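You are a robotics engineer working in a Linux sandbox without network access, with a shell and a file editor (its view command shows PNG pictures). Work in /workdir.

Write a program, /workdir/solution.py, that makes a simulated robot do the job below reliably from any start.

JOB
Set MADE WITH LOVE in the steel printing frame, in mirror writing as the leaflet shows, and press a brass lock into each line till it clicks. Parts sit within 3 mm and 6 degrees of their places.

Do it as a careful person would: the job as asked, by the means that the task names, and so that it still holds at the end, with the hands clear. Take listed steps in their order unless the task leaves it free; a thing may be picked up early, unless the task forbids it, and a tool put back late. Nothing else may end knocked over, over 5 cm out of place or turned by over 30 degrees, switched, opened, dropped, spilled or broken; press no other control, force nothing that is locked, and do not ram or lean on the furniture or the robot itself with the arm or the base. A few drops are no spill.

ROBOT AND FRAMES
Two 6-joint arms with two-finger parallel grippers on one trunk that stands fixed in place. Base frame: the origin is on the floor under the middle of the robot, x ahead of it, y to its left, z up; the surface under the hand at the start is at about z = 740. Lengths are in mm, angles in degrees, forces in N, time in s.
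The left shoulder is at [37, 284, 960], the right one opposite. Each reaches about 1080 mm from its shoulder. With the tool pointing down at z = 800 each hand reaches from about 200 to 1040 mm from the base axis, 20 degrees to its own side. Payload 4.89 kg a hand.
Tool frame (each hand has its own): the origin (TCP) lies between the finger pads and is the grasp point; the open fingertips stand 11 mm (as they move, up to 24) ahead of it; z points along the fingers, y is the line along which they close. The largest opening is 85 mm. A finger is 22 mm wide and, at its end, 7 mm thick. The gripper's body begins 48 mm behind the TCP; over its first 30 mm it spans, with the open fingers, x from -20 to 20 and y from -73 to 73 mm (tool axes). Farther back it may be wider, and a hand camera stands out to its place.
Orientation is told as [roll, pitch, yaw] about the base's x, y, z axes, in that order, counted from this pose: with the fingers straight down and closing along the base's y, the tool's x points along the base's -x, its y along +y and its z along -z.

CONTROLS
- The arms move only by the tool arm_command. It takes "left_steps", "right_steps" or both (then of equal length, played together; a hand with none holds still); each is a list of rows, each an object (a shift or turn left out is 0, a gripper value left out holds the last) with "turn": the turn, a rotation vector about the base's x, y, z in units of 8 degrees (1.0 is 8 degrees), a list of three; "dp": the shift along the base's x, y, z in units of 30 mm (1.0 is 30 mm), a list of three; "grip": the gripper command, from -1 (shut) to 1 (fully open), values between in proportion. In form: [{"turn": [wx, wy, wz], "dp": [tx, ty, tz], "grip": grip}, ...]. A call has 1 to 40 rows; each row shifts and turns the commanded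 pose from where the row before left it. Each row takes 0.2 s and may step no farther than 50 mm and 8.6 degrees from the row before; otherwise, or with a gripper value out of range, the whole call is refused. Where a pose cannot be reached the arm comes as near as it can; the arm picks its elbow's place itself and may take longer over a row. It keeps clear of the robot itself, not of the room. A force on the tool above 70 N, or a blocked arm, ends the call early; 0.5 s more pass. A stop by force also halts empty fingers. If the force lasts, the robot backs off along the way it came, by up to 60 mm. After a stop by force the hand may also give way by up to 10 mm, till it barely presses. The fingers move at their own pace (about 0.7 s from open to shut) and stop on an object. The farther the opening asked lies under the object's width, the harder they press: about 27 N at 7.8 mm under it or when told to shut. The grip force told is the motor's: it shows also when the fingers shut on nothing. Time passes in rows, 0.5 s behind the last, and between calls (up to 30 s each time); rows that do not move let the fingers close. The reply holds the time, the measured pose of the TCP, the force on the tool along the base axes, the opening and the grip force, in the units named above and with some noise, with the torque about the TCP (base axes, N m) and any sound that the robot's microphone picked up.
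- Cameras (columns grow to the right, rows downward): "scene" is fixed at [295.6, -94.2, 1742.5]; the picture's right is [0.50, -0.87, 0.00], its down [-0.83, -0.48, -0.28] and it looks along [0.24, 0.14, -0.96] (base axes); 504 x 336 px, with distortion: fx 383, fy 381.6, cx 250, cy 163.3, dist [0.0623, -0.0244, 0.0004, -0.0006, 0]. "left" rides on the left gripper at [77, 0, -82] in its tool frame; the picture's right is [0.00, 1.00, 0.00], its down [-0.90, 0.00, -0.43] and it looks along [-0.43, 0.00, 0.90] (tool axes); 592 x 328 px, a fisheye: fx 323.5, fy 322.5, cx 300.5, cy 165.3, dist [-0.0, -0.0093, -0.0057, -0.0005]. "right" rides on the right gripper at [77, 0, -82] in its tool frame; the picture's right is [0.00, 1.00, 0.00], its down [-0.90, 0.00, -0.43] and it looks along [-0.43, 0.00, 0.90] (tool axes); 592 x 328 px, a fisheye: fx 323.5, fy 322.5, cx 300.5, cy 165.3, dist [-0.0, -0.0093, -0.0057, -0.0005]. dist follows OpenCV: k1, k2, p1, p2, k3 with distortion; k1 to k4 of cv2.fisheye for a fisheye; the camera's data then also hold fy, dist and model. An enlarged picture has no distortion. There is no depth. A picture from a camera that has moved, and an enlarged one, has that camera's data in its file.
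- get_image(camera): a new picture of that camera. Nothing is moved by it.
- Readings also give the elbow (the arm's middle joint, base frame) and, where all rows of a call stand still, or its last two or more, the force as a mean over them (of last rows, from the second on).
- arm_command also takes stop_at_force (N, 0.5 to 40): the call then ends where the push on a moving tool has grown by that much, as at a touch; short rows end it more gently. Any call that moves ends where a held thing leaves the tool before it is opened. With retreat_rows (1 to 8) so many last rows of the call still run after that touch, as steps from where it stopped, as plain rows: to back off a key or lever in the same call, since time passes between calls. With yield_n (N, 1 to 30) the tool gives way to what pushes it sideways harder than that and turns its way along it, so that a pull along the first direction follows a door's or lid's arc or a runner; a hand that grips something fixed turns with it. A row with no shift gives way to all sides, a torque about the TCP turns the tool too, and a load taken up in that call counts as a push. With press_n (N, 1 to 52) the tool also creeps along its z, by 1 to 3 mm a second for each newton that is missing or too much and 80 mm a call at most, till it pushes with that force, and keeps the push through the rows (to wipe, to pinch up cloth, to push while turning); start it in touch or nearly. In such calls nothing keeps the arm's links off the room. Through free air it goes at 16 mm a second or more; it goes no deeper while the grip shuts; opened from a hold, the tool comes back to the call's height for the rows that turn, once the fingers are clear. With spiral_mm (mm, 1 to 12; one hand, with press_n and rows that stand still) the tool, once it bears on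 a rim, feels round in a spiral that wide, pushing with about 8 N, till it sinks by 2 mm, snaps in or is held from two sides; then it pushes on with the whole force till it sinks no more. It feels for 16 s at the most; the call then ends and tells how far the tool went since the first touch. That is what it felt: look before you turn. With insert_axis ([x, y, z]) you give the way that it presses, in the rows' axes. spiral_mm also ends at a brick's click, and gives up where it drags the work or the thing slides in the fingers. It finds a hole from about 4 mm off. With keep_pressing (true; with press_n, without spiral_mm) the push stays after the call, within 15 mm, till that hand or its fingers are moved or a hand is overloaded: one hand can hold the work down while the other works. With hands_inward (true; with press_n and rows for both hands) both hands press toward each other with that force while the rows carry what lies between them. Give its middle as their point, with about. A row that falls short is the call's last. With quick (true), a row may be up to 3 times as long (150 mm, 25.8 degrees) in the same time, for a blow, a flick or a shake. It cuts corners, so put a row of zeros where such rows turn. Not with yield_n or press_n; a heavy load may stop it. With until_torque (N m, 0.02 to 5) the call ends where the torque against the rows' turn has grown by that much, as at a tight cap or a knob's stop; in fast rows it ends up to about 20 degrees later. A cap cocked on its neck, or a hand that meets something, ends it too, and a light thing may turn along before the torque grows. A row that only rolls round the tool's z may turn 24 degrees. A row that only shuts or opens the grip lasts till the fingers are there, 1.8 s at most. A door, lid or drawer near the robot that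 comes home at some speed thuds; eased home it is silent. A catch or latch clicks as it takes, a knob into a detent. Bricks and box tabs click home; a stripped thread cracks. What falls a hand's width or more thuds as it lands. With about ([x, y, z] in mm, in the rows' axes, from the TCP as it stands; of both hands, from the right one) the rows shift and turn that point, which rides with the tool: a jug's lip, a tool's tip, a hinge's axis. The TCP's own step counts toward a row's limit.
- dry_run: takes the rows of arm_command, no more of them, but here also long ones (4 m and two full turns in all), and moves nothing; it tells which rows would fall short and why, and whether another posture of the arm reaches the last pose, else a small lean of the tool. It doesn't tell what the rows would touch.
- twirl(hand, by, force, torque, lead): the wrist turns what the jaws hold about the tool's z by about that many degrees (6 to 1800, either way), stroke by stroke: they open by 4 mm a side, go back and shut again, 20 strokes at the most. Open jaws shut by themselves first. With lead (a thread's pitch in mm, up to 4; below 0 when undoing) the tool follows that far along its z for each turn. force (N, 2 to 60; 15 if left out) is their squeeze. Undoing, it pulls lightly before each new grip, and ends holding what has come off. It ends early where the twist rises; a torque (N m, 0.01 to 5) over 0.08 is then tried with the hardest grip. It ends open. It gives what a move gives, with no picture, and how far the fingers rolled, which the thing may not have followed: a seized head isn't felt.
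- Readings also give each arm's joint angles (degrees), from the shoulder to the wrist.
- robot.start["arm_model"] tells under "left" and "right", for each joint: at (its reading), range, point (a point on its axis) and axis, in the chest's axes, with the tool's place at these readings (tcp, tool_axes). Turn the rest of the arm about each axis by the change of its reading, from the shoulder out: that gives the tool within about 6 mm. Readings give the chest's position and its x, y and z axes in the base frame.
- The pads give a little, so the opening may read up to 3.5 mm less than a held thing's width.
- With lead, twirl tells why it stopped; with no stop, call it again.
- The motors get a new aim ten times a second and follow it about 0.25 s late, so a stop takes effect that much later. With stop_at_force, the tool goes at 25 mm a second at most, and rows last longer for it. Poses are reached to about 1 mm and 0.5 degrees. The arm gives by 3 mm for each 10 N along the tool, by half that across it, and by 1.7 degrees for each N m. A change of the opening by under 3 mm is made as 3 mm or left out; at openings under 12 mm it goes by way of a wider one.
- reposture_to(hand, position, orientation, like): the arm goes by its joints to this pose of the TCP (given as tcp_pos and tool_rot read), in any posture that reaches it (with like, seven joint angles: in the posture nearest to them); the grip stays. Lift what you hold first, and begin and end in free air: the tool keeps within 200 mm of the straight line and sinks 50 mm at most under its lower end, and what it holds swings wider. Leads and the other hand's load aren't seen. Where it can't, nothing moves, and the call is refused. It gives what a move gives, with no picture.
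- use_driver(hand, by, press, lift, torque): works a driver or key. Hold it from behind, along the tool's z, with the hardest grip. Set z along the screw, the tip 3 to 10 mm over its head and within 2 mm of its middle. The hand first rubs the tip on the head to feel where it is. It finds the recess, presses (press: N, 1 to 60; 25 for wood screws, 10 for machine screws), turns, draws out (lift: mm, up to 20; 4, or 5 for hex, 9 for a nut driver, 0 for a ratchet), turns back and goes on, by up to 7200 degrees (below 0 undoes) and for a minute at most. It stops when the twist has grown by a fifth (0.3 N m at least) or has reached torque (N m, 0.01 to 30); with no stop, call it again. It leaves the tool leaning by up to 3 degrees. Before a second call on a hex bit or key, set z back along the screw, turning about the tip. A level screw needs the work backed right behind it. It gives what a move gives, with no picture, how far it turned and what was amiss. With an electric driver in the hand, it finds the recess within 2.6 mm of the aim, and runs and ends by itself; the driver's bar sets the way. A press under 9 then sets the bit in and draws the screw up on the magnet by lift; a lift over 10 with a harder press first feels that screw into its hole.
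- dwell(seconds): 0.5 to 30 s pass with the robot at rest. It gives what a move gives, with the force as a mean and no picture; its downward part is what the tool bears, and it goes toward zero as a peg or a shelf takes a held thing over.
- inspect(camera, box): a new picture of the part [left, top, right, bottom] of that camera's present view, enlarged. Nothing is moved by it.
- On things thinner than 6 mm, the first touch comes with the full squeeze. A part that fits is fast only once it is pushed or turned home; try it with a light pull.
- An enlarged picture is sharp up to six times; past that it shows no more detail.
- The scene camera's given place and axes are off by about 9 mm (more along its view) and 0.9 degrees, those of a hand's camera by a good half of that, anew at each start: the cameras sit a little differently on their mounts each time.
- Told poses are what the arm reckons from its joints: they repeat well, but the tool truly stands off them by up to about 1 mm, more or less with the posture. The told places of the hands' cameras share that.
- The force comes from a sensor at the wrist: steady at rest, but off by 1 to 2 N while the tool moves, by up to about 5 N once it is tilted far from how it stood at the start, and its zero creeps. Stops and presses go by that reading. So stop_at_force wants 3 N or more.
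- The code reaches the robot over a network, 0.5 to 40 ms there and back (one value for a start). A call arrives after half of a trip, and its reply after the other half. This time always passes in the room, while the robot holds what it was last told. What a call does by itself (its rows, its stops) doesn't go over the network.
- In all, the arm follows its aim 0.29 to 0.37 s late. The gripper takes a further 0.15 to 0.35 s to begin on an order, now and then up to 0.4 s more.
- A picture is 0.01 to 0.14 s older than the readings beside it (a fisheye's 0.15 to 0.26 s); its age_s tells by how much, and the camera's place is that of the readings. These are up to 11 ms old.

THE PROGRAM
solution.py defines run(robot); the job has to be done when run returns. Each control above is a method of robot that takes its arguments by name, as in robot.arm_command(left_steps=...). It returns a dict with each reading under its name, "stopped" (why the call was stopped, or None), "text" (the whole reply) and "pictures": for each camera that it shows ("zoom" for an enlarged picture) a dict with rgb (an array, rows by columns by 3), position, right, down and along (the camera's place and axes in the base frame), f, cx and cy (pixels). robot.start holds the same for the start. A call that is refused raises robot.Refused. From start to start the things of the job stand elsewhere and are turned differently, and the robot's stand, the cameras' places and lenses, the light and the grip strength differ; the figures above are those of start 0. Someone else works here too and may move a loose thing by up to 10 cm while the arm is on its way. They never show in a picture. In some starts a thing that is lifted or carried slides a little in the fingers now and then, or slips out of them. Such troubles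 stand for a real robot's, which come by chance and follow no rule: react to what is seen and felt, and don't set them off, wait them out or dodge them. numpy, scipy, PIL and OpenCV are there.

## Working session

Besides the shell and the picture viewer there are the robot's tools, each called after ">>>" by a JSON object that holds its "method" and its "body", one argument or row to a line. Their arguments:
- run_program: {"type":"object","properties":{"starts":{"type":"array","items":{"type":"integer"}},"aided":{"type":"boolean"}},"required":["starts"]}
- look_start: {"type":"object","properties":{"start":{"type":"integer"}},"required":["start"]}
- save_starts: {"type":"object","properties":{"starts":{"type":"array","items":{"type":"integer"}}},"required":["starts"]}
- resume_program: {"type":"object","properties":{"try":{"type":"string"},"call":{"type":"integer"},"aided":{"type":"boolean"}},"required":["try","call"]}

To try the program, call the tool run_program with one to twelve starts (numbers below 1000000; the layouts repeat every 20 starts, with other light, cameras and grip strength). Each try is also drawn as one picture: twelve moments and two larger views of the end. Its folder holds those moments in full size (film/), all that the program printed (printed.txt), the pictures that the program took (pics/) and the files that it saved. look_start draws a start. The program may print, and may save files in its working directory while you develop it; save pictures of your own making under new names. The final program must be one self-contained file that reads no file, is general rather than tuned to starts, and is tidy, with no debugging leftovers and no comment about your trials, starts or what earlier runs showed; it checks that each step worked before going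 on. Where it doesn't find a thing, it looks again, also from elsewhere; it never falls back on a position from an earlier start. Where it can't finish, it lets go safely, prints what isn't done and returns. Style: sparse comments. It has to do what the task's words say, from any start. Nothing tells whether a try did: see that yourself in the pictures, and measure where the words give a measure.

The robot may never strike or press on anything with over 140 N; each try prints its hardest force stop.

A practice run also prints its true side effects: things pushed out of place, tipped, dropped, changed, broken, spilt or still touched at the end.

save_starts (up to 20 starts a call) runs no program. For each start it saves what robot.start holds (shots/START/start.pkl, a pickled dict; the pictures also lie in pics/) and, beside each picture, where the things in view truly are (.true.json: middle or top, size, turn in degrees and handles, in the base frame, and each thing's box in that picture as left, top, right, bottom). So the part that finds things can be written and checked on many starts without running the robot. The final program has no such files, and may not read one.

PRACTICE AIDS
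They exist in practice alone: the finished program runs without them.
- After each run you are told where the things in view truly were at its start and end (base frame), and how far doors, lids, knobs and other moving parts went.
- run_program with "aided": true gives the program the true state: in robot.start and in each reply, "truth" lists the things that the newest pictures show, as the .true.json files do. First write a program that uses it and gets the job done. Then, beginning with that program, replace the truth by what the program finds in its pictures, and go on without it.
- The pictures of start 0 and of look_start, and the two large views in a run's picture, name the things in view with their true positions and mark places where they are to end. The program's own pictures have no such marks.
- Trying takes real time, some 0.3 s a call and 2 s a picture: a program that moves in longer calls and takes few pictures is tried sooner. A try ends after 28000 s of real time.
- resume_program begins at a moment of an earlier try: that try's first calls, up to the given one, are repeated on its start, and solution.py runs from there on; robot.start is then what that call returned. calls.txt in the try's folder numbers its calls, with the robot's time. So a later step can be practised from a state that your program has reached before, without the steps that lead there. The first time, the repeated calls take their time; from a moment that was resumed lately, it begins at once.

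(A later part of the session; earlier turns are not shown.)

```bash
cd /workdir && ls && wc -l src/*.py && cat mk.sh
```

```text
__pycache__
cal0.py
cal4.pkl
debug.py
dev.py
devlib.py
ds.py
exp.py
inj.py
lay.py
mk.sh
mont.py
pics
pk.py
runs
rv.py
shots
sm.py
solution.py
src
src_v1
start0
t1.py
t10.py
t11.py
t12.py
t2.py
t3.py
t4.py
t5.py
t6.py
t7.py
t8.py
t9.py
view
  268 src/a_base.py
  358 src/b_parts.py
  180 src/c_hand.py
  114 src/d_scene.py
  632 src/e_job.py
 1552 total
#!/bin/sh
cd /workdir; if [ "$1" = final ]; then cat src/[a-y]*.py > solution.py; else cat src/[a-y]*.py debug.py $1 > solution.py; fi; python -m py_compile solution.py && wc -l solution.py
```

```bash
cd /workdir && cat src/a_base.py src/b_parts.py
```

```text
"""Sets MADE WITH LOVE in the printing frame and presses a brass lock into each line.

Lengths are in mm and angles in degrees. A part's axes: x along the line, y toward the
letter's head, z toward the inked face. The frame's origin is the tip of its middle arrow,
and its x axis points from the lines to the arrows.
"""
import itertools
from functools import lru_cache, partial

import cv2
import numpy as np
from scipy.optimize import least_squares
from scipy.spatial import cKDTree
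from scipy.spatial.transform import Rotation

HANDS = ("left", "right")
TABLE, FLOOR, PAD_TOP, FRAME_TOP, TYPE_TOP = 740.0, 746.0, 748.0, 755.0, 769.0
LINES = ("MADE", "WITH", "LOVE")
PITCH, LINE_START = 41.8, -3.0
ARROW = np.array([[0, 0, 0.3], [11.1, 7.1, 0.3], [11.1, -7.1, 0.3]])
X, Y, Z = np.eye(3)
DOWN = np.diag([-1.0, 1.0, -1.0])
CORNERS = np.array(list(itertools.product((-1, 1), repeat=3)), float)


class Trouble(Exception):
    pass


def unit(v):
    return v / np.maximum(np.linalg.norm(v, axis=-1, keepdims=True), 1e-12)


def turn(vector):
    return Rotation.from_rotvec(vector, degrees=True).as_matrix()


def rotvec(R):
    return Rotation.from_matrix(R).as_rotvec(degrees=True)


def angle(a, b):
    return np.degrees(np.arccos(np.clip(unit(a) @ unit(b), -1, 1)))


def wrap(degrees):
    return (degrees + 180) % 360 - 180


def heading(v):
    return np.degrees(np.arctan2(v[1], v[0]))


def axes_of(vectors):
    u, _, v = np.linalg.svd(np.array(vectors).T)
    return u @ v


def sample(image, uv):
    flat = np.ascontiguousarray(uv.reshape(len(uv), -1, 2), np.float32)
    out = cv2.remap(image, flat, None, cv2.INTER_LINEAR, borderMode=cv2.BORDER_REPLICATE)
    return out.reshape(uv.shape[:-1] + image.shape[2:])


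class Pose:
    def __init__(self, p, R):
        self.p, self.R = np.array(p, float), R

    def __call__(self, points):
        return np.asarray(points) @ self.R.T + self.p

    def __matmul__(self, other):
        return Pose(self(other.p), self.R @ other.R)

    def local(self, points):
        return (np.asarray(points) - self.p) @ self.R

    def inverse(self):
        return Pose(-self.p @ self.R, self.R.T)

    def shifted(self, by):
        return Pose(self.p + by, self.R)

    def near(self, other, distance, degrees):
        return np.linalg.norm(self.p - other.p) < distance and np.linalg.norm(rotvec(self.R @ other.R.T)) < degrees


class Box:
    def __init__(self, pose, half):
        self.pose, self.half = pose, np.array(half, float)
        self.corners = pose(CORNERS * self.half)

    def nearest(self, point):
        return self.pose(np.clip(self.pose.local(point), -self.half, self.half))


# ---------------------------------------------------------------- cameras

def picture_axes(picture):
    return axes_of([picture[k] for k in ("right", "down", "along")])


def tool_pose(reading, hand):
    R = Rotation.from_euler("xyz", reading[hand + "_tool_rot"], degrees=True).as_matrix()
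    return Pose(reading[hand + "_tcp_pos"], R @ DOWN)


class Camera:
    """A hand camera: its mount as told, its mount as measured, and its colour balance."""

    def __init__(self, start, hand):
        picture = start["pictures"][hand]
        self.lens = {k: v for k, v in picture.items() if k != "rgb"}
        self.size = np.array(picture["rgb"].shape[1::-1])
        self.told = tool_pose(start, hand).inverse() @ Pose(picture["position"], picture_axes(picture))
        self.mount = self.told
        self.cast = np.zeros(2, np.float32)

    def balance(self, views):
        rgb = np.vstack([cv2.blur(v.rgb, (5, 5))[::3, ::3].reshape(-1, 3) for v in views]).astype(float)
        log = np.log(rgb[(rgb.max(1) < 225) & (rgb.min(1) > 60)] + 3)
        self.cast = np.float32(np.median(log[:, :2] - log[:, 1:], 0) - [-0.045, 0.01])


def to_pixels(lens, v):
    f = np.array([lens["f"], lens.get("fy", lens["f"])])
    if lens.get("model") == "fisheye":
        r = np.maximum(np.hypot(v[..., 0], v[..., 1]), 1e-9)
        t = np.arctan2(r, v[..., 2])
        scale = t * np.polyval([*lens["dist"][::-1], 1], t * t) / r
    else:
        scale = 1 / np.maximum(v[..., 2], 1e-3)
    return v[..., :2] * scale[..., None] * f + [lens["cx"], lens["cy"]]


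class View:
    def __init__(self, picture, camera, tool, opening):
        self.rgb, self.lens, self.camera, self.opening = picture["rgb"], picture, camera, opening
        self.tool = Pose(tool.p, picture_axes(picture) @ camera.told.R.T)
        self.size = np.array(self.rgb.shape[1::-1])

    @property
    def pose(self):
        return self.tool @ self.camera.mount

    def project(self, points):
        return to_pixels(self.lens, self.pose.local(points))

    def shows(self, points, margin=0):
        uv = self.project(points)
        return ((uv > margin) & (uv < self.size - 1 - margin)).all(-1)

    def rays(self, uv):
        lens = self.lens
        v = (np.asarray(uv, float) - [lens["cx"], lens["cy"]]) / [lens["f"], lens.get("fy", lens["f"])]
        if lens.get("model") == "fisheye":
            t = r = np.maximum(np.linalg.norm(v, axis=-1, keepdims=True), 1e-9)
            for _ in range(6):
                t = r / np.polyval([*lens["dist"][::-1], 1], t * t)
            v = v * np.tan(t) / r
        return unit(np.concatenate([v, np.ones_like(v[..., :1])], -1)) @ self.pose.R.T

    def on_level(self, uv, z):
        rays, eye = self.rays(uv), self.pose.p
        return eye + rays * (z - eye[2]) / np.minimum(rays[..., 2:], -1e-3)

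    @property
    def colour(self):
        return chroma(self.rgb, self.camera.cast, 0.8)


def chroma(rgb, cast, blur):
    """Log red over green and log green over blue, with the camera's cast taken off."""
    rgb = cv2.GaussianBlur(rgb.astype(np.float32), (0, 0), blur)
    log = np.log(rgb + 3)
    return (log[..., :2] - log[..., 1:] - cast) * np.clip((255 - rgb.min(2, keepdims=True)) / 25, 0, 1)


def tip_reach(opening):
    return float(np.interp(opening, [0, 24, 40, 60, 85], [23.8, 23.8, 22.5, 19, 10.7]))


def finger_corners(opening):
    """Corners of boxes around both pads and the links behind them, in the tool's axes."""
    gap, tip = opening / 2, tip_reach(opening)
    spans = [((-11, 11), (gap, gap + 7.5), (tip - 38, tip)),
             ((-8, 8), (gap + 7, gap + 13), (tip - 38, tip - 4)),
             ((-14, 14), (gap + 5, gap + 20), (tip - 52, tip - 26)),
             ((-18, 18), (8, gap + 35), (-45, tip - 40)),
             ((-20, 20), (0, 56 + 0.4 * gap), (-80, -42))]
    return np.array([np.array(list(itertools.product(*s))) * [1, side, 1] for s in spans for side in (-1, 1)])


# ---------------------------------------------------------------- the frame

def find_arrows(view):
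    """Corners of the red triangles, in pixels."""
    a, b = np.moveaxis(view.colour, 2, 0)
    mask = ((a > 0.38) & (b < 0.15)).astype(np.uint8)
    rgb = view.rgb.astype(np.float32)
    red = rgb[..., 0] - 0.5 * (rgb[..., 1] + rgb[..., 2])
    found = []
    for contour in cv2.findContours(mask, cv2.RETR_EXTERNAL, cv2.CHAIN_APPROX_NONE)[0]:
        area = cv2.contourArea(contour)
        if area < 12:
            continue
        whole, corners = cv2.minEnclosingTriangle(contour.astype(np.float32))
        corners = corners[:, 0].astype(float)
        if area < (0.85 if area > 150 else 0.7) * whole:
            continue
        if area > 150:
            sides = []
            for start, end in zip(corners, np.roll(corners, -1, 0)):
                out = unit(end - start)[::-1] * [1, -1]
                out *= np.sign(out @ (start - corners.mean(0)))
                points = start + np.linspace(0.2, 0.8, 15)[:, None] * (end - start)
                profile = sample(red, points[:, None] + np.linspace(-4, 4, 33)[:, None] * out)
                inner, outer = profile[:, :4].mean(), profile[:, -4:].mean()
                points += (((profile - outer) / max(inner - outer, 1)).sum(1) / 4 - 4.125)[:, None] * out
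                normal = np.linalg.svd(points - points.mean(0))[2][1]
                sides.append([*normal, -normal @ points.mean(0)])
            meets = np.cross(sides, np.roll(sides, 1, 0))
            corners = meets[:, :2] / meets[:, 2:]
        found.append(corners)
    return found


ARROWS = np.array([ARROW + [0, k * PITCH, 0] for k in (1, 0, -1)])


def sight_frame(view, level=FRAME_TOP):
    """The frame's pose from three arrows in a row, and their corners in this view."""
    marks = [(c, view.on_level(c, level)) for c in find_arrows(view)]
    marks = [m for m in marks if 7 < np.linalg.norm(m[1] - np.roll(m[1], 1, 0), axis=1).mean() < 18]
    best, least = None, 6.0
    for trio in itertools.permutations(marks, 3):
        middles = np.array([m[1].mean(0) for m in trio])
        if abs(np.linalg.norm(middles[0] - middles[2]) - 2 * PITCH) > 7:
            continue
        R = turn(Z * (heading(middles[0] - middles[2]) - 90))
        pose = Pose(middles.mean(0) - R @ ARROW.mean(0), R)
        gaps = [np.linalg.norm(pose(arrow)[:, None] - m[1], axis=2) for arrow, m in zip(ARROWS, trio)]
        error = max(g.min(1).max() for g in gaps)
        if error < least:
            least, best = error, (pose, np.array([m[0][g.argmin(1)] for m, g in zip(trio, gaps)]))
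    return best


def arrows_in_place(view, frame):
    """How many of the arrows show where they belong."""
    marks = [view.on_level(corners, frame.p[2]).mean(0) for corners in find_arrows(view)]
    return sum(any(np.linalg.norm(mark - middle) < 2.5 for mark in marks) for middle in frame(ARROWS).mean(1))


def calibrate(camera, sights):
    """Fits the camera's mount and the frame's pose to views of the arrows."""
    def place(x):
        camera.mount = camera.told @ Pose(x[:3], turn(x[3:6]))
        return Pose(x[6:9], turn(Z * x[9]))

    def residual(x):
        frame = place(x)
        errors = [(v.project(frame(ARROWS)) - corners) * 230 / v.lens["f"] for v, _, corners in sights]
        return np.r_[np.ravel(errors), x[:3] / 30, x[3:6] / 3, (x[8] - FRAME_TOP) / 1.5]

    first = sights[0][1]
    fit = least_squares(residual, np.r_[np.zeros(6), first.p, heading(first.R[:, 0])], loss="soft_l1")
    return place(fit.x), np.sqrt(np.mean(fit.fun ** 2))


# ---------------------------------------------------------------- part shapes

def mirrored(half, axis=0):
    other = [(-x, y) if axis == 0 else (x, -y) for x, y in half[::-1]]
    return half + [p for p in other if p not in half]


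def oval(a, b):
    return [(a * np.cos(t), b * np.sin(t)) for t in np.radians(np.arange(0, 360, 22.5))]


H = 10.5
# Width of each block and the outline of its mirrored letter, anticlockwise, then any hole.
GLYPHS = {
    "M": (26, [mirrored([(0, -6.2), (7.5, 3), (7.5, -H), (11.5, -H), (11.5, H), (8.6, H), (0, 0)])]),
    "A": (22, [mirrored([(4.4, -5.8), (6.6, -10.8), (8.8, -10.8), (10, -9.4), (1.4, 10.7)]),
               [(0, 4), (2.6, -1.8), (-2.6, -1.8)]]),
    "D": (20, [mirrored([(8.3, H), (1, H), (-3.4, 9.2), (-6.9, 5.3), (-8.2, 0)], 1),
               mirrored([(-4.1, 0), (-3.3, 3.2), (-1.3, 5.6), (1.5, 6.5), (4.3, 6.5)], 1)]),
    "E": (18, [mirrored([(7.5, H), (-7.5, H), (-7.5, 6.5), (3.5, 6.5), (3.5, 2), (-5.3, 2)], 1)]),
    "W": (30, [mirrored([(0, 0.3), (4.2, -H), (7.8, -H), (14, 9.7), (12.8, 10.7), (10, 10.7), (6.1, -2.7), (1.3, 8)])]),
    "I": (12, [mirrored([(2, -H), (2, H)])]),
    "T": (20, [mirrored([(2, -H), (2, 6.5), (8.8, 6.5), (8.8, H)])]),
    "H": (24, [mirrored([(6.2, -2), (6.2, -H), (10.2, -H), (10.2, H), (6.2, H), (6.2, 2)])]),
    "L": (17, [[(7.1, -H), (7.1, H), (3.1, H), (3.1, -6.5), (-7.1, -6.5), (-7.1, -H)]]),
    "O": (26, [oval(11.9, 10.7), oval(7.8, 6.6)[::-1]]),
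    "V": (24, [mirrored([(1.3, -10.7), (11.1, 9.3), (9.7, 10.8), (7.5, 10.8), (0, -4)])]),
    "F": (16, [[(6.5, -H), (6.5, H), (-6.5, H), (-6.5, 6.5), (2.5, 6.5), (2.5, 2), (-4.7, 2), (-4.7, -2), (2.5, -2),
                (2.5, -H)]]),
    "N": (22, [[(9.4, -H), (9.4, H), (6.2, H), (-5.4, -3.3), (-5.4, H), (-9.4, H), (-9.4, -H), (-6.2, -H), (5.4, 3.3),
                (5.4, -H)]]),
}
LOCK, RELIEF = "lock", 3.0
BODY, INK = 1, 2


class Shape:
    """A box with a raised letter, and points along its edges with the faces that meet there."""

    def __init__(self, name):
        self.name = name
        width, outlines = GLYPHS.get(name, (16, []))
        self.half = np.array([width / 2, 12, 9.5 if name == LOCK else 10])
        self.corners, self.rounding = CORNERS * self.half, 1.2 if name == LOCK else 0.8
        self.outlines = [np.c_[o, np.full(len(o), self.half[2])] for o in outlines]
        self.extremes = np.vstack([self.corners] + [o + Z * RELIEF for o in self.outlines])
        # Turns that leave the part as good as before, and those that only leave its look.
        self.same = [np.eye(3)] + [turn(180 * Z)] * (name in ("I", "H", "O", "N", LOCK))
        self.alike = self.same + [turn(180 * X), turn(180 * Y)] * (name == LOCK)
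        edges = []
        for along, a, b in ((X, Y, Z), (Y, Z, X), (Z, X, Y)):
            for i, j, t in itertools.product((-1, 1), (-1, 1), np.linspace(-0.84, 0.84, 8)):
                edges.append(((i * a + j * b + t * along) * self.half, along, i * a, j * b, [BODY] * 3))
        for outline in self.outlines:
            for start, end in zip(outline, np.roll(outline, -1, 0)):
                count, along = int(np.linalg.norm(end - start) / 2.6 + 0.3), unit(end - start)
                for t in (np.arange(count) + 0.5) / max(count, 1):
                    for rise, face in ((RELIEF, Z), (0, -Z)):
                        edges.append((start + t * (end - start) + Z * rise, along, np.cross(along, Z), face, [INK] * 3))
        self.points, self.along, self.face1, self.face2, material = map(np.array, zip(*edges))
        self.material = material[:, 0]

    def draw(self, project, from_above, size):
        image = np.zeros((size, size), np.uint8)

        def pixels(points):
            return np.round(np.clip(project(points), -2000, 2000) * 16).astype(np.int32)

        def body():
            cv2.fillConvexPoly(image, cv2.convexHull(pixels(self.corners)), BODY, shift=4)

        if from_above:
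            body()
        if self.outlines:
            low, high = ([pixels(o + Z * rise) for o in self.outlines] for rise in (0, RELIEF))
            cv2.fillPoly(image, high, INK, shift=4)
            for a, b in zip(low, high):
                for wall in np.stack([a, np.roll(a, 1, 0), np.roll(b, 1, 0), b], 1):
                    cv2.fillConvexPoly(image, wall, INK, shift=4)
        if not from_above:
            body()
        return image

    def between(self, R1, R2):
        return min(np.linalg.norm(rotvec(R1 @ same @ R2.T)) for same in self.alike)


SHAPES = {name: Shape(name) for name in [*GLYPHS, LOCK]}


# ---------------------------------------------------------------- fitting parts to pictures

def ramp(value, low, high):
    return np.clip((value - low) / (high - low), 0, 1)


def materials(colour):
    """How much each pixel looks like any part at all, like ink, and like brass."""
    a, b = colour[..., 0], colour[..., 1]
    ink = ramp(a - 0.7 * b, 0.09, 0.19) * ramp(a, 0.03, 0.1)
    return np.maximum(ink, ramp(0.55 * a + 0.83 * b, 0.09, 0.2)), ink, ramp(b - 1.5 * a, 0.12, 0.3)


def facing(direction):
    """Axes whose z is this direction."""
    z = unit(direction)
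    x = unit(np.cross(Y if abs(z[1]) < 0.9 else X, z))
    return np.array([x, np.cross(z, x), z]).T


RADII = np.arange(1.5, 22, 1.5)
RING = RADII[:, None, None] * np.stack([f(np.linspace(0, 2 * np.pi, 64, endpoint=False)) for f in (np.cos, np.sin)], -1)


def ring_spectrum(layers, centre, scale):
    rings = np.array([sample(cv2.GaussianBlur(layer.astype(np.float32), (0, 0), 0.8 * scale), centre + RING * scale)
                      * weight for layer, weight in zip(layers, (1, 1.3))]) * np.sqrt(RADII)[:, None]
    return np.fft.rfft(rings.reshape(-1, 64)).astype(np.complex64), (rings ** 2).sum()


def centroid(weights):
    m = cv2.moments(weights.astype(np.float32))
    return np.array([m["m10"], m["m01"]]) / max(m["m00"], 1e-6)


@lru_cache(None)
def templates(name):
    """The part's look from all sides, in a form that is matched at every roll at once."""
    shape, count, entries = SHAPES[name], 300, []
    for k in range(count):
        z, t = 1 - (2 * k + 1) / count, k * np.pi * (3 - np.sqrt(5))
        R = facing(np.array([np.sqrt(1 - z * z) * np.cos(t), np.sqrt(1 - z * z) * np.sin(t), z]))
        image = shape.draw(lambda p: (p @ R)[:, :2] * 2 + 48, z < 0, 96)
        middle = centroid(image > 0)
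        entries.append((*ring_spectrum([image > 0, image == INK], middle, 2), R.T, (middle - 48) / 2))
    return [np.array(column) for column in zip(*entries)]


class Patch:
    """The piece of a view around a point, seen head-on at a fixed scale."""
    SIZE, SCALE = 180, 3.0

    def __init__(self, view, point, others=(), frame=(), seated=()):
        self.view, self.eye = view, view.pose.p
        self.range = np.linalg.norm(point - self.eye)
        self.pose = Pose(self.eye, facing(point - self.eye))
        self.middle = (self.SIZE - 1) / 2
        fine = (np.arange(2 * self.SIZE) - 0.5) / 2
        points = self.at(np.stack(np.meshgrid(fine, fine), -1))
        rgb = cv2.resize(sample(view.rgb, view.project(points)).astype(np.float32), None, fx=0.5, fy=0.5,
                         interpolation=cv2.INTER_AREA)
        self.rgb = rgb
        self.log = np.log(rgb + 8)
        self.solid, self.ink, self.brass = materials(chroma(rgb, view.camera.cast, 0.6))
        nearer = [box.corners for box in (*others, *frame) if (point - box.nearest(point)) @ self.pose.R[:, 2] > 2]
        self.valid = view.shows(points[::2, ::2]) * self.beside([*view.tool(finger_corners(view.opening)), *nearer])
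        self.own = self.valid * np.maximum(self.beside([box.corners for box in others]), self.covering(seated))
        self.layers = np.dstack([self.solid, self.ink, self.valid])

    def beside(self, boxes):
        free = np.ones((self.SIZE, self.SIZE), np.float32)
        for corners in boxes:
            if self.pose.local(corners)[:, 2].min() > 5:
                cv2.fillConvexPoly(free, cv2.convexHull(self.project(corners).astype(np.int32)), 0)
        return free

    def covering(self, seated):
        """Where something hides these parts, whose poses are well known."""
        expected = np.zeros((self.SIZE, self.SIZE), np.uint8)
        for fit in sorted(seated, key=lambda fit: -np.linalg.norm(fit.pose.p - self.eye)):
            image = self.render(fit.shape, fit.pose)
            expected = np.where(image, image, expected)
        seen = np.where(self.ink > 0.5, INK, BODY)
        odd = cv2.morphologyEx(((seen != expected) & (self.solid > 0.6)).astype(np.uint8), cv2.MORPH_OPEN, np.ones((7, 7)))
        return cv2.morphologyEx(odd, cv2.MORPH_CLOSE, cv2.getStructuringElement(cv2.MORPH_ELLIPSE, (33, 33))) * (expected > 0)

    def at(self, uv):
        flat = (uv - self.middle) / self.SCALE
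        return self.pose(np.concatenate([flat, np.full_like(flat[..., :1], self.range)], -1))

    def project(self, points):
        v = self.pose.local(points)
        return v[..., :2] / v[..., 2:] * self.range * self.SCALE + self.middle

    def render(self, shape, pose):
        return shape.draw(lambda p: self.project(pose(p)), pose.local(self.eye)[2] > shape.half[2], self.SIZE)

    def blob(self):
        """The outline, filled in, of the thing nearest to the middle."""
        mask = cv2.morphologyEx((self.solid * self.own > 0.5).astype(np.uint8), cv2.MORPH_CLOSE, np.ones((5, 5)))
        filled = np.zeros_like(mask)
        cv2.drawContours(filled, cv2.findContours(mask, cv2.RETR_EXTERNAL, cv2.CHAIN_APPROX_NONE)[0], -1, 1, -1)
        filled = cv2.morphologyEx(filled, cv2.MORPH_OPEN, np.ones((7, 7)))
        count, labels, stats, _ = cv2.connectedComponentsWithStats(filled)
        grid = np.stack(np.meshgrid(*[np.arange(self.SIZE)] * 2), -1)
        near = np.linalg.norm(grid - self.middle, axis=2) < 14 * self.SCALE
        votes = np.bincount(labels[near], minlength=count)
        if count < 2 or votes[1:].max() < 25 * self.SCALE ** 2:
            return None
        whole, centre = labels == 1 + votes[1:].argmax(), np.full(2, self.middle)
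        for _ in range(8):
            blob = whole & (np.linalg.norm(grid - centre, axis=2) < 21.5 * self.SCALE)
            centre = centroid(blob)
        return blob if blob.any() else None

    def guesses(self, names, count):
        """Likely parts and poses, by their templates."""
        blob = self.blob()
        if blob is None:
            return []
        centre = centroid(blob)
        spectrum, _ = ring_spectrum([blob, blob * self.ink], centre, self.SCALE)
        found = []
        for name in names:
            spectra, energy, axes, middles = templates(name)
            cost = energy[:, None] - 2 * np.fft.irfft(np.einsum("krf,rf->kf", spectra.conj(), spectrum))
            chosen = []
            for index in np.argsort(cost, axis=None)[:60]:
                k, roll = divmod(index, 64)
                R = self.pose.R @ turn(Z * roll * 360 / 64)
                if all(np.trace(R @ axes[k] @ same @ other.T) < 2.7 for other in chosen for same in SHAPES[name].alike):
                    chosen.append(R @ axes[k])
                    found.append((cost[k, roll], name, Pose(self.at(centre) - R[:, :2] @ middles[k], chosen[-1])))
                if len(chosen) >= max(2, count // len(names)):
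                    break
        return [Fit(name, pose) for _, name, pose in sorted(found, key=lambda f: f[0])[:count]]

    def edges(self, shape, pose, reach):
        """Visible edge points, the way across each edge, how far off it is seen, and how clearly."""
        eye = pose.local(self.eye)
        sight = eye - shape.points
        front1, front2 = ((unit(sight) * face).sum(1) for face in (shape.face1, shape.face2))
        crease = (np.minimum(front1, front2) > 0.12) & (shape.material == BODY)
        keep = crease | (front1 * front2 < 0)
        across = unit(np.cross(shape.along, sight))
        across *= np.sign((across * (shape.face1 + shape.face2)).sum(1))[:, None]
        corner = shape.face1 + shape.face2
        bulge = np.where(crease[:, None], unit(corner), across) - corner
        points = shape.points + shape.rounding * bulge * (shape.material == BODY)[:, None]
        points, across = pose(points[keep]), across[keep] @ pose.R.T
        material, crease = shape.material[keep], crease[keep]
        uv = self.project(points[:, None] + np.array([-0.6, 0.9])[:, None] * across[:, None])
        uv = np.clip(np.round(uv), 0, self.SIZE - 1).astype(int)
        inside, outside = self.render(shape, pose)[uv[..., 1], uv[..., 0]].T
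        keep = (inside == material) & np.where(crease, outside == BODY, outside < material)
        points, across, material, crease = points[keep], across[keep], material[keep], crease[keep]
        if not len(points):
            return points, across, np.zeros(0), np.zeros(0)
        step = 1 / 3
        steps = np.arange(-round(reach / step) - 3, round(reach / step) + 4) * step
        uv = self.project(points[:, None] + steps[:, None] * across[:, None])
        layers, log = sample(self.layers, uv), sample(self.log, uv)
        member = np.where((material == INK)[:, None], layers[..., 1], layers[..., 0])
        drop = (member[:, :-6] + member[:, 1:-5] - member[:, 5:-1] - member[:, 6:]) / 2
        change = log[:, 4:-2] - log[:, 2:-4]
        change = np.abs(change.mean(2)) + 2 * change.std(2)
        strength = np.where(crease[:, None], 0.6, 0.35 + 0.65 * drop) * change / (change + 0.12)
        offsets = steps[3:-3]
        best = (strength * (1 - 0.4 * (offsets / reach) ** 2)).argmax(1)
        rows = np.arange(len(best))
        left, peak, right = (change[rows, np.clip(best + k, 0, len(offsets) - 1)] for k in (-1, 0, 1))
        fine = np.clip((left - right) / np.minimum(2 * (left - 2 * peak + right), -1e-6), -0.5, 0.5)
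        seen = layers[rows, best + 3, 2] > 0.99
        return points[seen], across[seen], (offsets[best] + fine * step)[seen], np.maximum(strength[rows, best], 0)[seen]

    def mismatch(self, shape, pose):
        """Area in square mm where the picture's materials differ from the part's."""
        image = self.render(shape, pose)
        solid = (image > 0).astype(np.uint8)
        near = cv2.dilate(solid, np.ones((17, 17)))
        glare, lit = self.rgb.min(2) > 200, ramp(self.rgb.max(2), 0, 40)
        wrong = np.abs(solid - self.solid) * np.where(solid, ~glare, 0.6) + 1.5 * np.abs((image == INK) - self.ink)
        return (wrong * near * lit * np.where(solid, self.valid, self.own)).sum() / self.SCALE ** 2


class Fit:
    """A part's name and pose, and how badly they explain the pictures."""

    def __init__(self, name, pose):
        self.name, self.shape, self.pose = name, SHAPES[name], pose
        self.cost, self.support, self.patches, self.sure = np.inf, 0, [], False

    def refine(self, patches, reaches, pull=None):
        """Moves the pose onto the edges in the pictures; pull gives further equations."""
        for reach in reaches:
            points, across, offset, strength = map(np.concatenate, zip(
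                *[patch.edges(self.shape, self.pose, reach) for patch in patches]))
            rows = np.c_[across, np.cross(points - self.pose.p, across) * np.pi / 180]
            more, wanted = pull(self) if pull else (np.zeros((0, 6)), np.zeros(0))
            step = np.zeros(6)
            for _ in range(3):
                weighted = rows.T * strength / (1 + ((offset - rows @ step) / (0.4 * reach)) ** 2)
                step = np.linalg.solve(weighted @ rows + more.T @ more + np.diag([0.03] * 3 + [0.004] * 3),
                                       weighted @ offset + more.T @ wanted)
            self.pose = Pose(self.pose.p + step[:3], turn(step[3:]) @ self.pose.R)
        near = np.exp(-((offset - rows @ step) / 0.5) ** 2)
        self.support = (near * ramp(strength, 0.05, 0.35)).sum() / max(len(near), 30)
        self.cost = np.mean([patch.mismatch(self.shape, self.pose) for patch in patches]) + 100 * (1 - self.support)
        self.patches = patches
        return self

    @property
    def bottom(self):
        return self.pose(self.shape.extremes)[:, 2].min()

    @property
    def tilt(self):
        return angle(self.pose.R[:, 2], Z)

    @property
    def read(self):
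        """Whether a picture shows the inked face."""
        return self.name == LOCK or any(angle(patch.eye - self.pose.p, self.pose.R[:, 2]) < 66 for patch in self.patches)

    @property
    def box(self):
        low, high = self.shape.extremes.min(0), self.shape.extremes.max(0)
        return Box(Pose(self.pose((low + high) / 2), self.pose.R), (high - low) / 2)

    def face(self, direction):
        """Takes that one of the poses of the same look whose top points most this way."""
        self.pose = Pose(self.pose.p, max((self.pose.R @ R for R in self.shape.alike), key=lambda R: R[:, 2] @ direction))

    def differs(self, other):
        return self.name != other.name or self.shape.between(self.pose.R, other.pose.R) > 25


def resting(fit):
    """Draws a part down or up toward the heights at which things lie."""
    gap = np.clip(fit.bottom, TABLE, TYPE_TOP) - fit.bottom
    weight = 0.5 if gap else 0.02
    return np.r_[Z, 0, 0, 0][None] * weight, np.array([gap * weight])


def held_to(pose, weights):
    """Equations that keep a fit near a pose: weights for shifts along its axes, then for turns about them."""
    rows = np.kron(np.eye(2), pose.R.T) * np.array(weights)[:, None]
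    return lambda fit: (rows, rows @ np.r_[pose.p - fit.pose.p, rotvec(pose.R @ fit.pose.R.T)])


def recognise(patches, known=()):
    """The fits that explain these patches of one part, best first."""
    blobs = [(patch, blob) for patch in patches for blob in [patch.blob()] if blob is not None]
    if not blobs:
        return []
    brass = np.mean([patch.brass[blob].mean() for patch, blob in blobs]) > 0.25
    names = [LOCK] if brass else list(GLYPHS)
    fits = [Fit(f.name, f.pose) for f in known if f.name in names]
    for patch in patches[-1:] if fits else patches:
        fits += patch.guesses(names, 6 if brass else 16)
    fits = sorted((f.refine(patches, (3, 2.4, 1.7), resting) for f in fits), key=lambda f: f.cost)[:10]
    distinct = []
    for fit in sorted((f.refine(patches, (2, 1.4, 1, 1), resting) for f in fits), key=lambda f: f.cost):
        if all(fit.differs(other) for other in distinct):
            distinct.append(fit)
    return distinct
```

```bash
cd /workdir && cat src/c_hand.py src/d_scene.py
```

```text
# ---------------------------------------------------------------- arms

def ground(level):
    return Box(Pose([600, 0, level - 100], np.eye(3)), [2000, 2000, 100])


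def hand_outline(opening, shut=None):
    """Corners of boxes around the hand and wrist, for the fingers' whole way from opening to shut."""
    fingers = finger_corners(opening)
    if shut is not None:
        fingers = np.concatenate([fingers, finger_corners(shut)], 1)
    rest = [((-38, 38), (-40, 40), (-200, -78)), ((-55, 95), (-20, 20), (-124, -78)), ((-58, 58), (-58, 58), (-290, -195))]
    return [*fingers, *(np.array(list(itertools.product(*span))) for span in rest)]


def clearance(tools, outline, obstacles):
    """For each pose of the tool, the least gap between its boxes and the obstacles (separating axes)."""
    low, high = (np.array([f(corners, 0) for corners in outline]) for f in (np.min, np.max))
    p, R = np.array([t.p for t in tools]), np.array([t.R for t in tools])
    least = np.full(len(tools), np.inf)
    for box in obstacles:
        sides, centre = box.pose.R.T @ R, np.einsum("ni,nij->nj", box.pose.p - p, R)
        crossed = np.cross(sides[:, :, None], np.eye(3)).reshape(-1, 9, 3) + 1e-6
        axes = unit(np.concatenate([sides, crossed, np.broadcast_to(np.eye(3), sides.shape)], 1))
        apart = np.abs(axes @ centre[..., None] - axes @ (low + high).T / 2) - np.abs(axes) @ (high - low).T / 2
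        apart -= (np.abs(axes @ sides.transpose(0, 2, 1)) @ box.half)[..., None]
        least = np.minimum(least, apart.max(1).min(1))
    return least


def room(tools, opening, shut, obstacles, level):
    """The hand's clearance in these poses; its upper parts count as 6 mm nearer than they are."""
    outline = hand_outline(opening, shut)
    return np.minimum(clearance(tools, outline[:6], [ground(level), *obstacles]),
                      clearance(tools, outline[6:], [ground(PAD_TOP), *obstacles]) - 6)


class Kinematics:
    def __init__(self, start, side):
        model, chest = start["arm_model"][side], Pose(start["chest position"], axes_of(start["chest axes"]))
        used = np.linalg.norm(model["axis"], axis=1) > 0.5
        self.rest, self.limits, points, axes = (np.array(model[k])[used] for k in ("at", "range", "point", "axis"))
        self.points, self.axes = chest(points), unit(axes) @ chest.R.T
        self.tool = chest @ Pose(model["tcp"], axes_of(model["tool_axes"]))
        self.low, self.high = np.array([-np.inf, -np.inf, TABLE + 105]), np.full(3, np.inf)
        self.other_hand, self.barred = np.full(3, np.inf), []

    def forward(self, joints):
        pose, points, axes = Pose(np.zeros(3), np.eye(3)), [], []
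        for point, axis, R in zip(self.points, self.axes, turn(self.axes * (joints - self.rest)[:, None])):
            points.append(pose(point))
            axes.append(pose.R @ axis)
            pose = pose @ Pose(point - R @ point, R)
        return pose @ self.tool, np.array(points), np.array(axes)

    def solve(self, target):
        """Joint angles that come nearest to the target, and whether they reach it with room to spare."""
        joints = self.rest.copy()
        for _ in range(25):
            pose, points, axes = self.forward(joints)
            error = np.r_[target.p - pose.p, 300 * (target.R[:, 2] - pose.R[:, 2])]
            if np.linalg.norm(error) < 0.05:
                break
            rates = np.radians(np.c_[np.cross(axes, pose.p - points), 300 * np.cross(axes, pose.R[:, 2])])[:5]
            step = np.linalg.solve(rates @ rates.T + 0.02 * np.eye(5), rates @ error)
            joints[:5] += step * 20 / max(20, np.abs(step).max())
        twist = heading(pose.R.T @ target.R[:, 0]) * np.sign(axes[5] @ pose.R[:, 2])
        joints[5] = wrap(joints[5] + twist)
        spare = np.minimum(joints - self.limits[:, 0], self.limits[:, 1] - joints)
        inside = (points[3:] > self.low).all() and (points[3:] < self.high).all()
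        apart = np.linalg.norm((np.vstack([points[3:], target.p]) - self.other_hand)[:, :2], axis=1).min() > 200
        return joints, np.linalg.norm(error) < 1 and (spare > [10, 10, 15, 10, 10, 6]).all() and inside and apart

    def reaches(self, *targets):
        return all(self.solve(target)[1] and not any(target.near(pose, 30, 20) for pose in self.barred) for target in targets)

    def path(self, poses, pace):
        """Straight lines through the poses, turning the way that the joints can, in steps of one row."""
        path, joints = [poses[0]], [self.solve(pose)[0] for pose in poses]
        for start, end, first, last in zip(poses, poses[1:], joints, joints[1:]):
            turns = [self.forward(q)[0].R for q in np.linspace(first, last, 9)]
            sweep = 8 * max(np.linalg.norm(rotvec(b @ a.T)) for a, b in zip(turns, turns[1:]))
            count = int(max(np.linalg.norm(end.p - start.p) / pace, sweep / 8)) + 1
            for t in np.arange(1, count) / count:
                path.append(Pose(start.p + t * (end.p - start.p), self.forward(first + t * (last - first))[0].R))
            path.append(end)
        return path


class Hand:
    def __init__(self, robot, side):
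        self.robot, self.side, self.state = robot, side, robot.start
        self.sign = 1 if side == "left" else -1
        self.arm, self.camera = Kinematics(robot.start, side), Camera(robot.start, side)
        self.load, self.held_width, self.shut, self.clicked = None, 0, False, False

    @property
    def tool(self):
        return tool_pose(self.state, self.side)

    @property
    def opening(self):
        return self.state[self.side + "_width"]

    def play(self, rows, **options):
        """Plays rows until they end or are stopped; tells why they were stopped."""
        for first in range(0, len(rows), 40):
            self.state = self.robot.arm_command(**{self.side + "_steps": rows[first:first + 40]}, **options)
            self.clicked |= any(sound in str(self.state.get("heard")) for sound in ("snap", "click"))
            if self.state["stopped"]:
                break
        return self.state["stopped"]

    def move(self, *poses, pace, **options):
        path = self.arm.path([self.tool, *poses], pace)
        rows = [{"dp": ((b.p - a.p) / 30).tolist(), "turn": (rotvec(b.R @ a.R.T) / 8).tolist()}
                for a, b in zip(path, path[1:])]
        stopped = self.play(rows + [{}] * 2, **options)
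        if self.load and not self.holds():
            raise Trouble(f"the {self.load.name} has slipped out of the fingers")
        return stopped

    def go(self, *poses, pace=40):
        """A move through free air that has to arrive."""
        for way in (poses, poses[-1:]):
            stopped = self.move(*way, pace=pace)
            if stopped:
                break
            if self.tool.near(poses[-1], 2.5, 2):
                return
        self.arm.barred.append(poses[-1])
        raise Trouble(f"the {self.side} arm did not arrive ({stopped or 'out of reach'})")

    def feel(self, target, force, pace):
        """A slow move that ends at a touch; tells whether it did."""
        return bool(self.move(target, pace=pace, stop_at_force=force))

    def holds(self):
        return self.load is not None and -5 < self.opening - self.held_width < 2

    def travel(self, target, obstacles):
        """Goes to the target by the lowest way that keeps clear of the obstacles."""
        start, outline, ways = self.tool, hand_outline(self.opening), []
        if self.load:
            outline.append(self.load.pose(self.load.shape.extremes))
        wanted = min(12, *clearance([start, target], outline, obstacles) - 1)
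        for lift, back in ((None, 0), (0, 0), (30, 0), (20, 50), (80, 0), (60, 110), (150, 170)):
            level = max(start.p[2], target.p[2]) + (lift or 0)
            vias = [] if lift is None else [Pose([q.p[0] - back, q.p[1], level], q.R) for q in (start, target)]
            gap = clearance(self.arm.path([start, *vias, target], 10), outline, obstacles).min()
            ways.append((gap, vias))
            if gap >= wanted:
                break
        gap, vias = max(ways, key=lambda way: way[0])
        if gap < min(0, wanted):
            raise Trouble("there is no free way for the hand")
        self.go(*vias, target, pace=30 if self.load else 45)

    def grip(self, opening):
        self.shut = opening == 0
        self.play([{"grip": min(opening, 85) / 42.5 - 1}])

    def view(self, point=None, radius=None):
        """A whole picture, or an enlarged one of the surroundings of a point."""
        if point is None:
            picture = self.robot.get_image(camera=self.side)["pictures"][self.side]
        else:
            seen = (self.tool @ self.camera.mount).local(point)
            size, half = self.camera.size, self.camera.lens["f"] * np.arctan(radius / np.linalg.norm(seen))
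            middle = np.clip(to_pixels(self.camera.lens, seen), 0, size)
            box = np.r_[np.maximum(middle - half, 0), np.minimum(middle + half, size)]
            picture = self.robot.inspect(camera=self.side, box=[int(v) for v in box])["pictures"]["zoom"]
        return View(picture, self.camera, self.tool, self.opening)

    def aimed(self, point, distance, yaw, pitch, right=0.0, up=0.1):
        """The tool's pose from which the camera sees the point that far from the picture's middle."""
        R = turn(Z * yaw) @ turn(Y * pitch) @ DOWN
        return Pose(point - R @ self.camera.mount(distance * unit(np.array([right, -up, 1]))), R)


# ---------------------------------------------------------------- the table from above

CELL = 2.0
GRID = np.stack(np.meshgrid(np.arange(260, 940, CELL), np.arange(-620, 640, CELL), indexing="ij"), -1)


def disc(diameter):
    return cv2.getStructuringElement(cv2.MORPH_ELLIPSE, (int(diameter / CELL) | 1,) * 2)


def open_view(view):
    """Which pixels the fingers leave free."""
    free = np.ones(view.rgb.shape[:2], np.uint8)
    for corners in view.tool(finger_corners(view.opening)):
        cv2.fillConvexPoly(free, cv2.convexHull(view.project(corners).astype(np.int32)), 0)
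    return cv2.erode(free, np.ones((13, 13)), borderValue=0)


def from_above(view, image, level, leaflet=None):
    """The image laid onto the grid at this level, and how much each cell of it counts."""
    points, eye = np.dstack([GRID, np.full(GRID.shape[:2], level)]), view.pose.p
    uv = view.project(points)
    weight = sample(open_view(view), uv) * ramp(unit(eye - points)[..., 2], 0.55, 0.85)
    if leaflet:
        start, way = leaflet.pose.local(eye), (points - eye) @ leaflet.pose.R + 1e-9
        enter, leave = np.sort([(side * leaflet.half - start) / way for side in (-1, 1)], axis=0)
        weight *= enter.max(2) > np.minimum(leave.min(2), 1)
    return sample(image, uv), weight.astype(np.float32)


def top_maps(views, leaflet):
    """How much each cell looks like a small wooden or brass thing, and how far from plain its surroundings are."""
    total = seen = 0
    for view in views:
        shade = np.log(cv2.GaussianBlur(view.rgb.mean(2).astype(np.float32), (0, 0), 1.2) + 8)
        slope = np.hypot(*np.gradient(shade))
        layers, weight = from_above(view, np.dstack([materials(view.colour)[0], slope]), 756.0, leaflet)
        total, seen = total + layers * weight[..., None], seen + weight
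    solid, slope = np.moveaxis(total / (seen[..., None] + 0.05), 2, 0)
    large = cv2.morphologyEx((solid > 0.4).astype(np.uint8), cv2.MORPH_OPEN, disc(46))
    uneven = cv2.dilate(np.where(large | (seen < 0.3), 1, slope).astype(np.float32), disc(56))
    return solid * (1 - cv2.dilate(large, disc(18))), uneven


def footprints(outlines, margin):
    covered = np.zeros(GRID.shape[:2], np.uint8)
    for points in outlines:
        cells = np.round((points[:, :2] - GRID[0, 0]) / CELL).astype(np.int32)
        cv2.fillConvexPoly(covered, cv2.convexHull(cells[:, ::-1]), 1)
    return cv2.dilate(covered, disc(2 * margin))


def blobs(solid):
    score = cv2.GaussianBlur(solid, (0, 0), 6 / CELL)
    return [np.r_[xy, 758.0] for xy in GRID[(score > 0.27) & (score == cv2.dilate(score, disc(24)))]]


def arrow_rows(views):
    """Middles of three red marks in a row at the lines' pitch, the most often seen first."""
    rows = []
    for view in views:
        a, b = np.moveaxis(view.colour, 2, 0)
        _, _, stats, centres = cv2.connectedComponentsWithStats(((a - 0.7 * b > 0.3) & (b < 0.15)) * open_view(view))
        marks = view.on_level(centres[1:][stats[1:, 4] > 3], FRAME_TOP)
        for middle in marks:
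            near = marks[np.abs(np.linalg.norm(marks - middle, axis=1) - PITCH) < 4.5]
            rows += [middle for one, other in itertools.combinations(near, 2) if np.linalg.norm(one + other - 2 * middle) < 5]
    found = []
    for row in sorted(rows, key=lambda row: -sum(np.linalg.norm(row - other) < 15 for other in rows)):
        if all(np.linalg.norm(row - other) > 25 for other in found):
            found.append(row)
    return found


def find_leaflet(views):
    """A box behind the standing leaflet's face, from print that is matched between views."""
    sift, features, points = cv2.SIFT_create(contrastThreshold=0.015), [], []
    for view in views:
        keys, looks = sift.detectAndCompute(cv2.cvtColor(view.rgb, cv2.COLOR_RGB2GRAY), open_view(view))
        if len(keys) > 2:
            features.append((view.pose.p, view.rays([key.pt for key in keys]), looks))
    for (eye1, rays1, looks1), (eye2, rays2, looks2) in itertools.combinations(features, 2):
        for best, second in cv2.BFMatcher().knnMatch(looks1, looks2, k=2):
            one, other = rays1[best.queryIdx], rays2[best.trainIdx]
            if best.distance < 0.85 * second.distance and angle(one, other) > 12:
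                far, _, miss = np.linalg.solve(np.c_[one, -other, unit(np.cross(one, other))], eye2 - eye1)
                if far > 0 and abs(miss) < 3:
                    points.append(eye1 + far * one)
    points = np.reshape(points, (-1, 3))
    points = points[(points[:, 2] > TABLE + 10) & (points[:, 2] < TABLE + 400)]
    high, on = points[points[:, 2] > TABLE + 45], np.zeros(len(points), bool)
    if len(high) < 12:
        return None
    for a, b, c in high[np.random.default_rng(0).integers(len(high), size=(600, 3))]:
        normal = unit(np.cross(b - a, c - a))
        near = np.abs((points - a) @ normal) < 4
        if 0.05 < abs(normal[2]) < 0.85 and near.sum() > on.sum():
            on = near
    if on.sum() < 20:
        return None
    for _ in range(3):
        middle = points[on].mean(0)
        normal = np.linalg.svd(points[on] - middle, full_matrices=False)[2][2]
        on = np.abs((points - middle) @ normal) < 4
    normal *= np.sign(normal[2])
    along = unit(np.cross(Z, normal))
    face = Pose(middle, np.c_[along, np.cross(normal, along), normal])
    spread = face.local(points[on])
    spread = spread[cKDTree(spread).query(spread, k=6)[0][:, -1] < 45]
    low = np.array([spread[:, 0].min() - 42, (TABLE - 30 - middle[2]) / face.R[2, 1], -60])
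    high = np.array([spread[:, 0].max() + 42, spread[:, 1].max() + 120, 0])
    return Box(Pose(face((low + high) / 2), face.R), (high - low) / 2)
```

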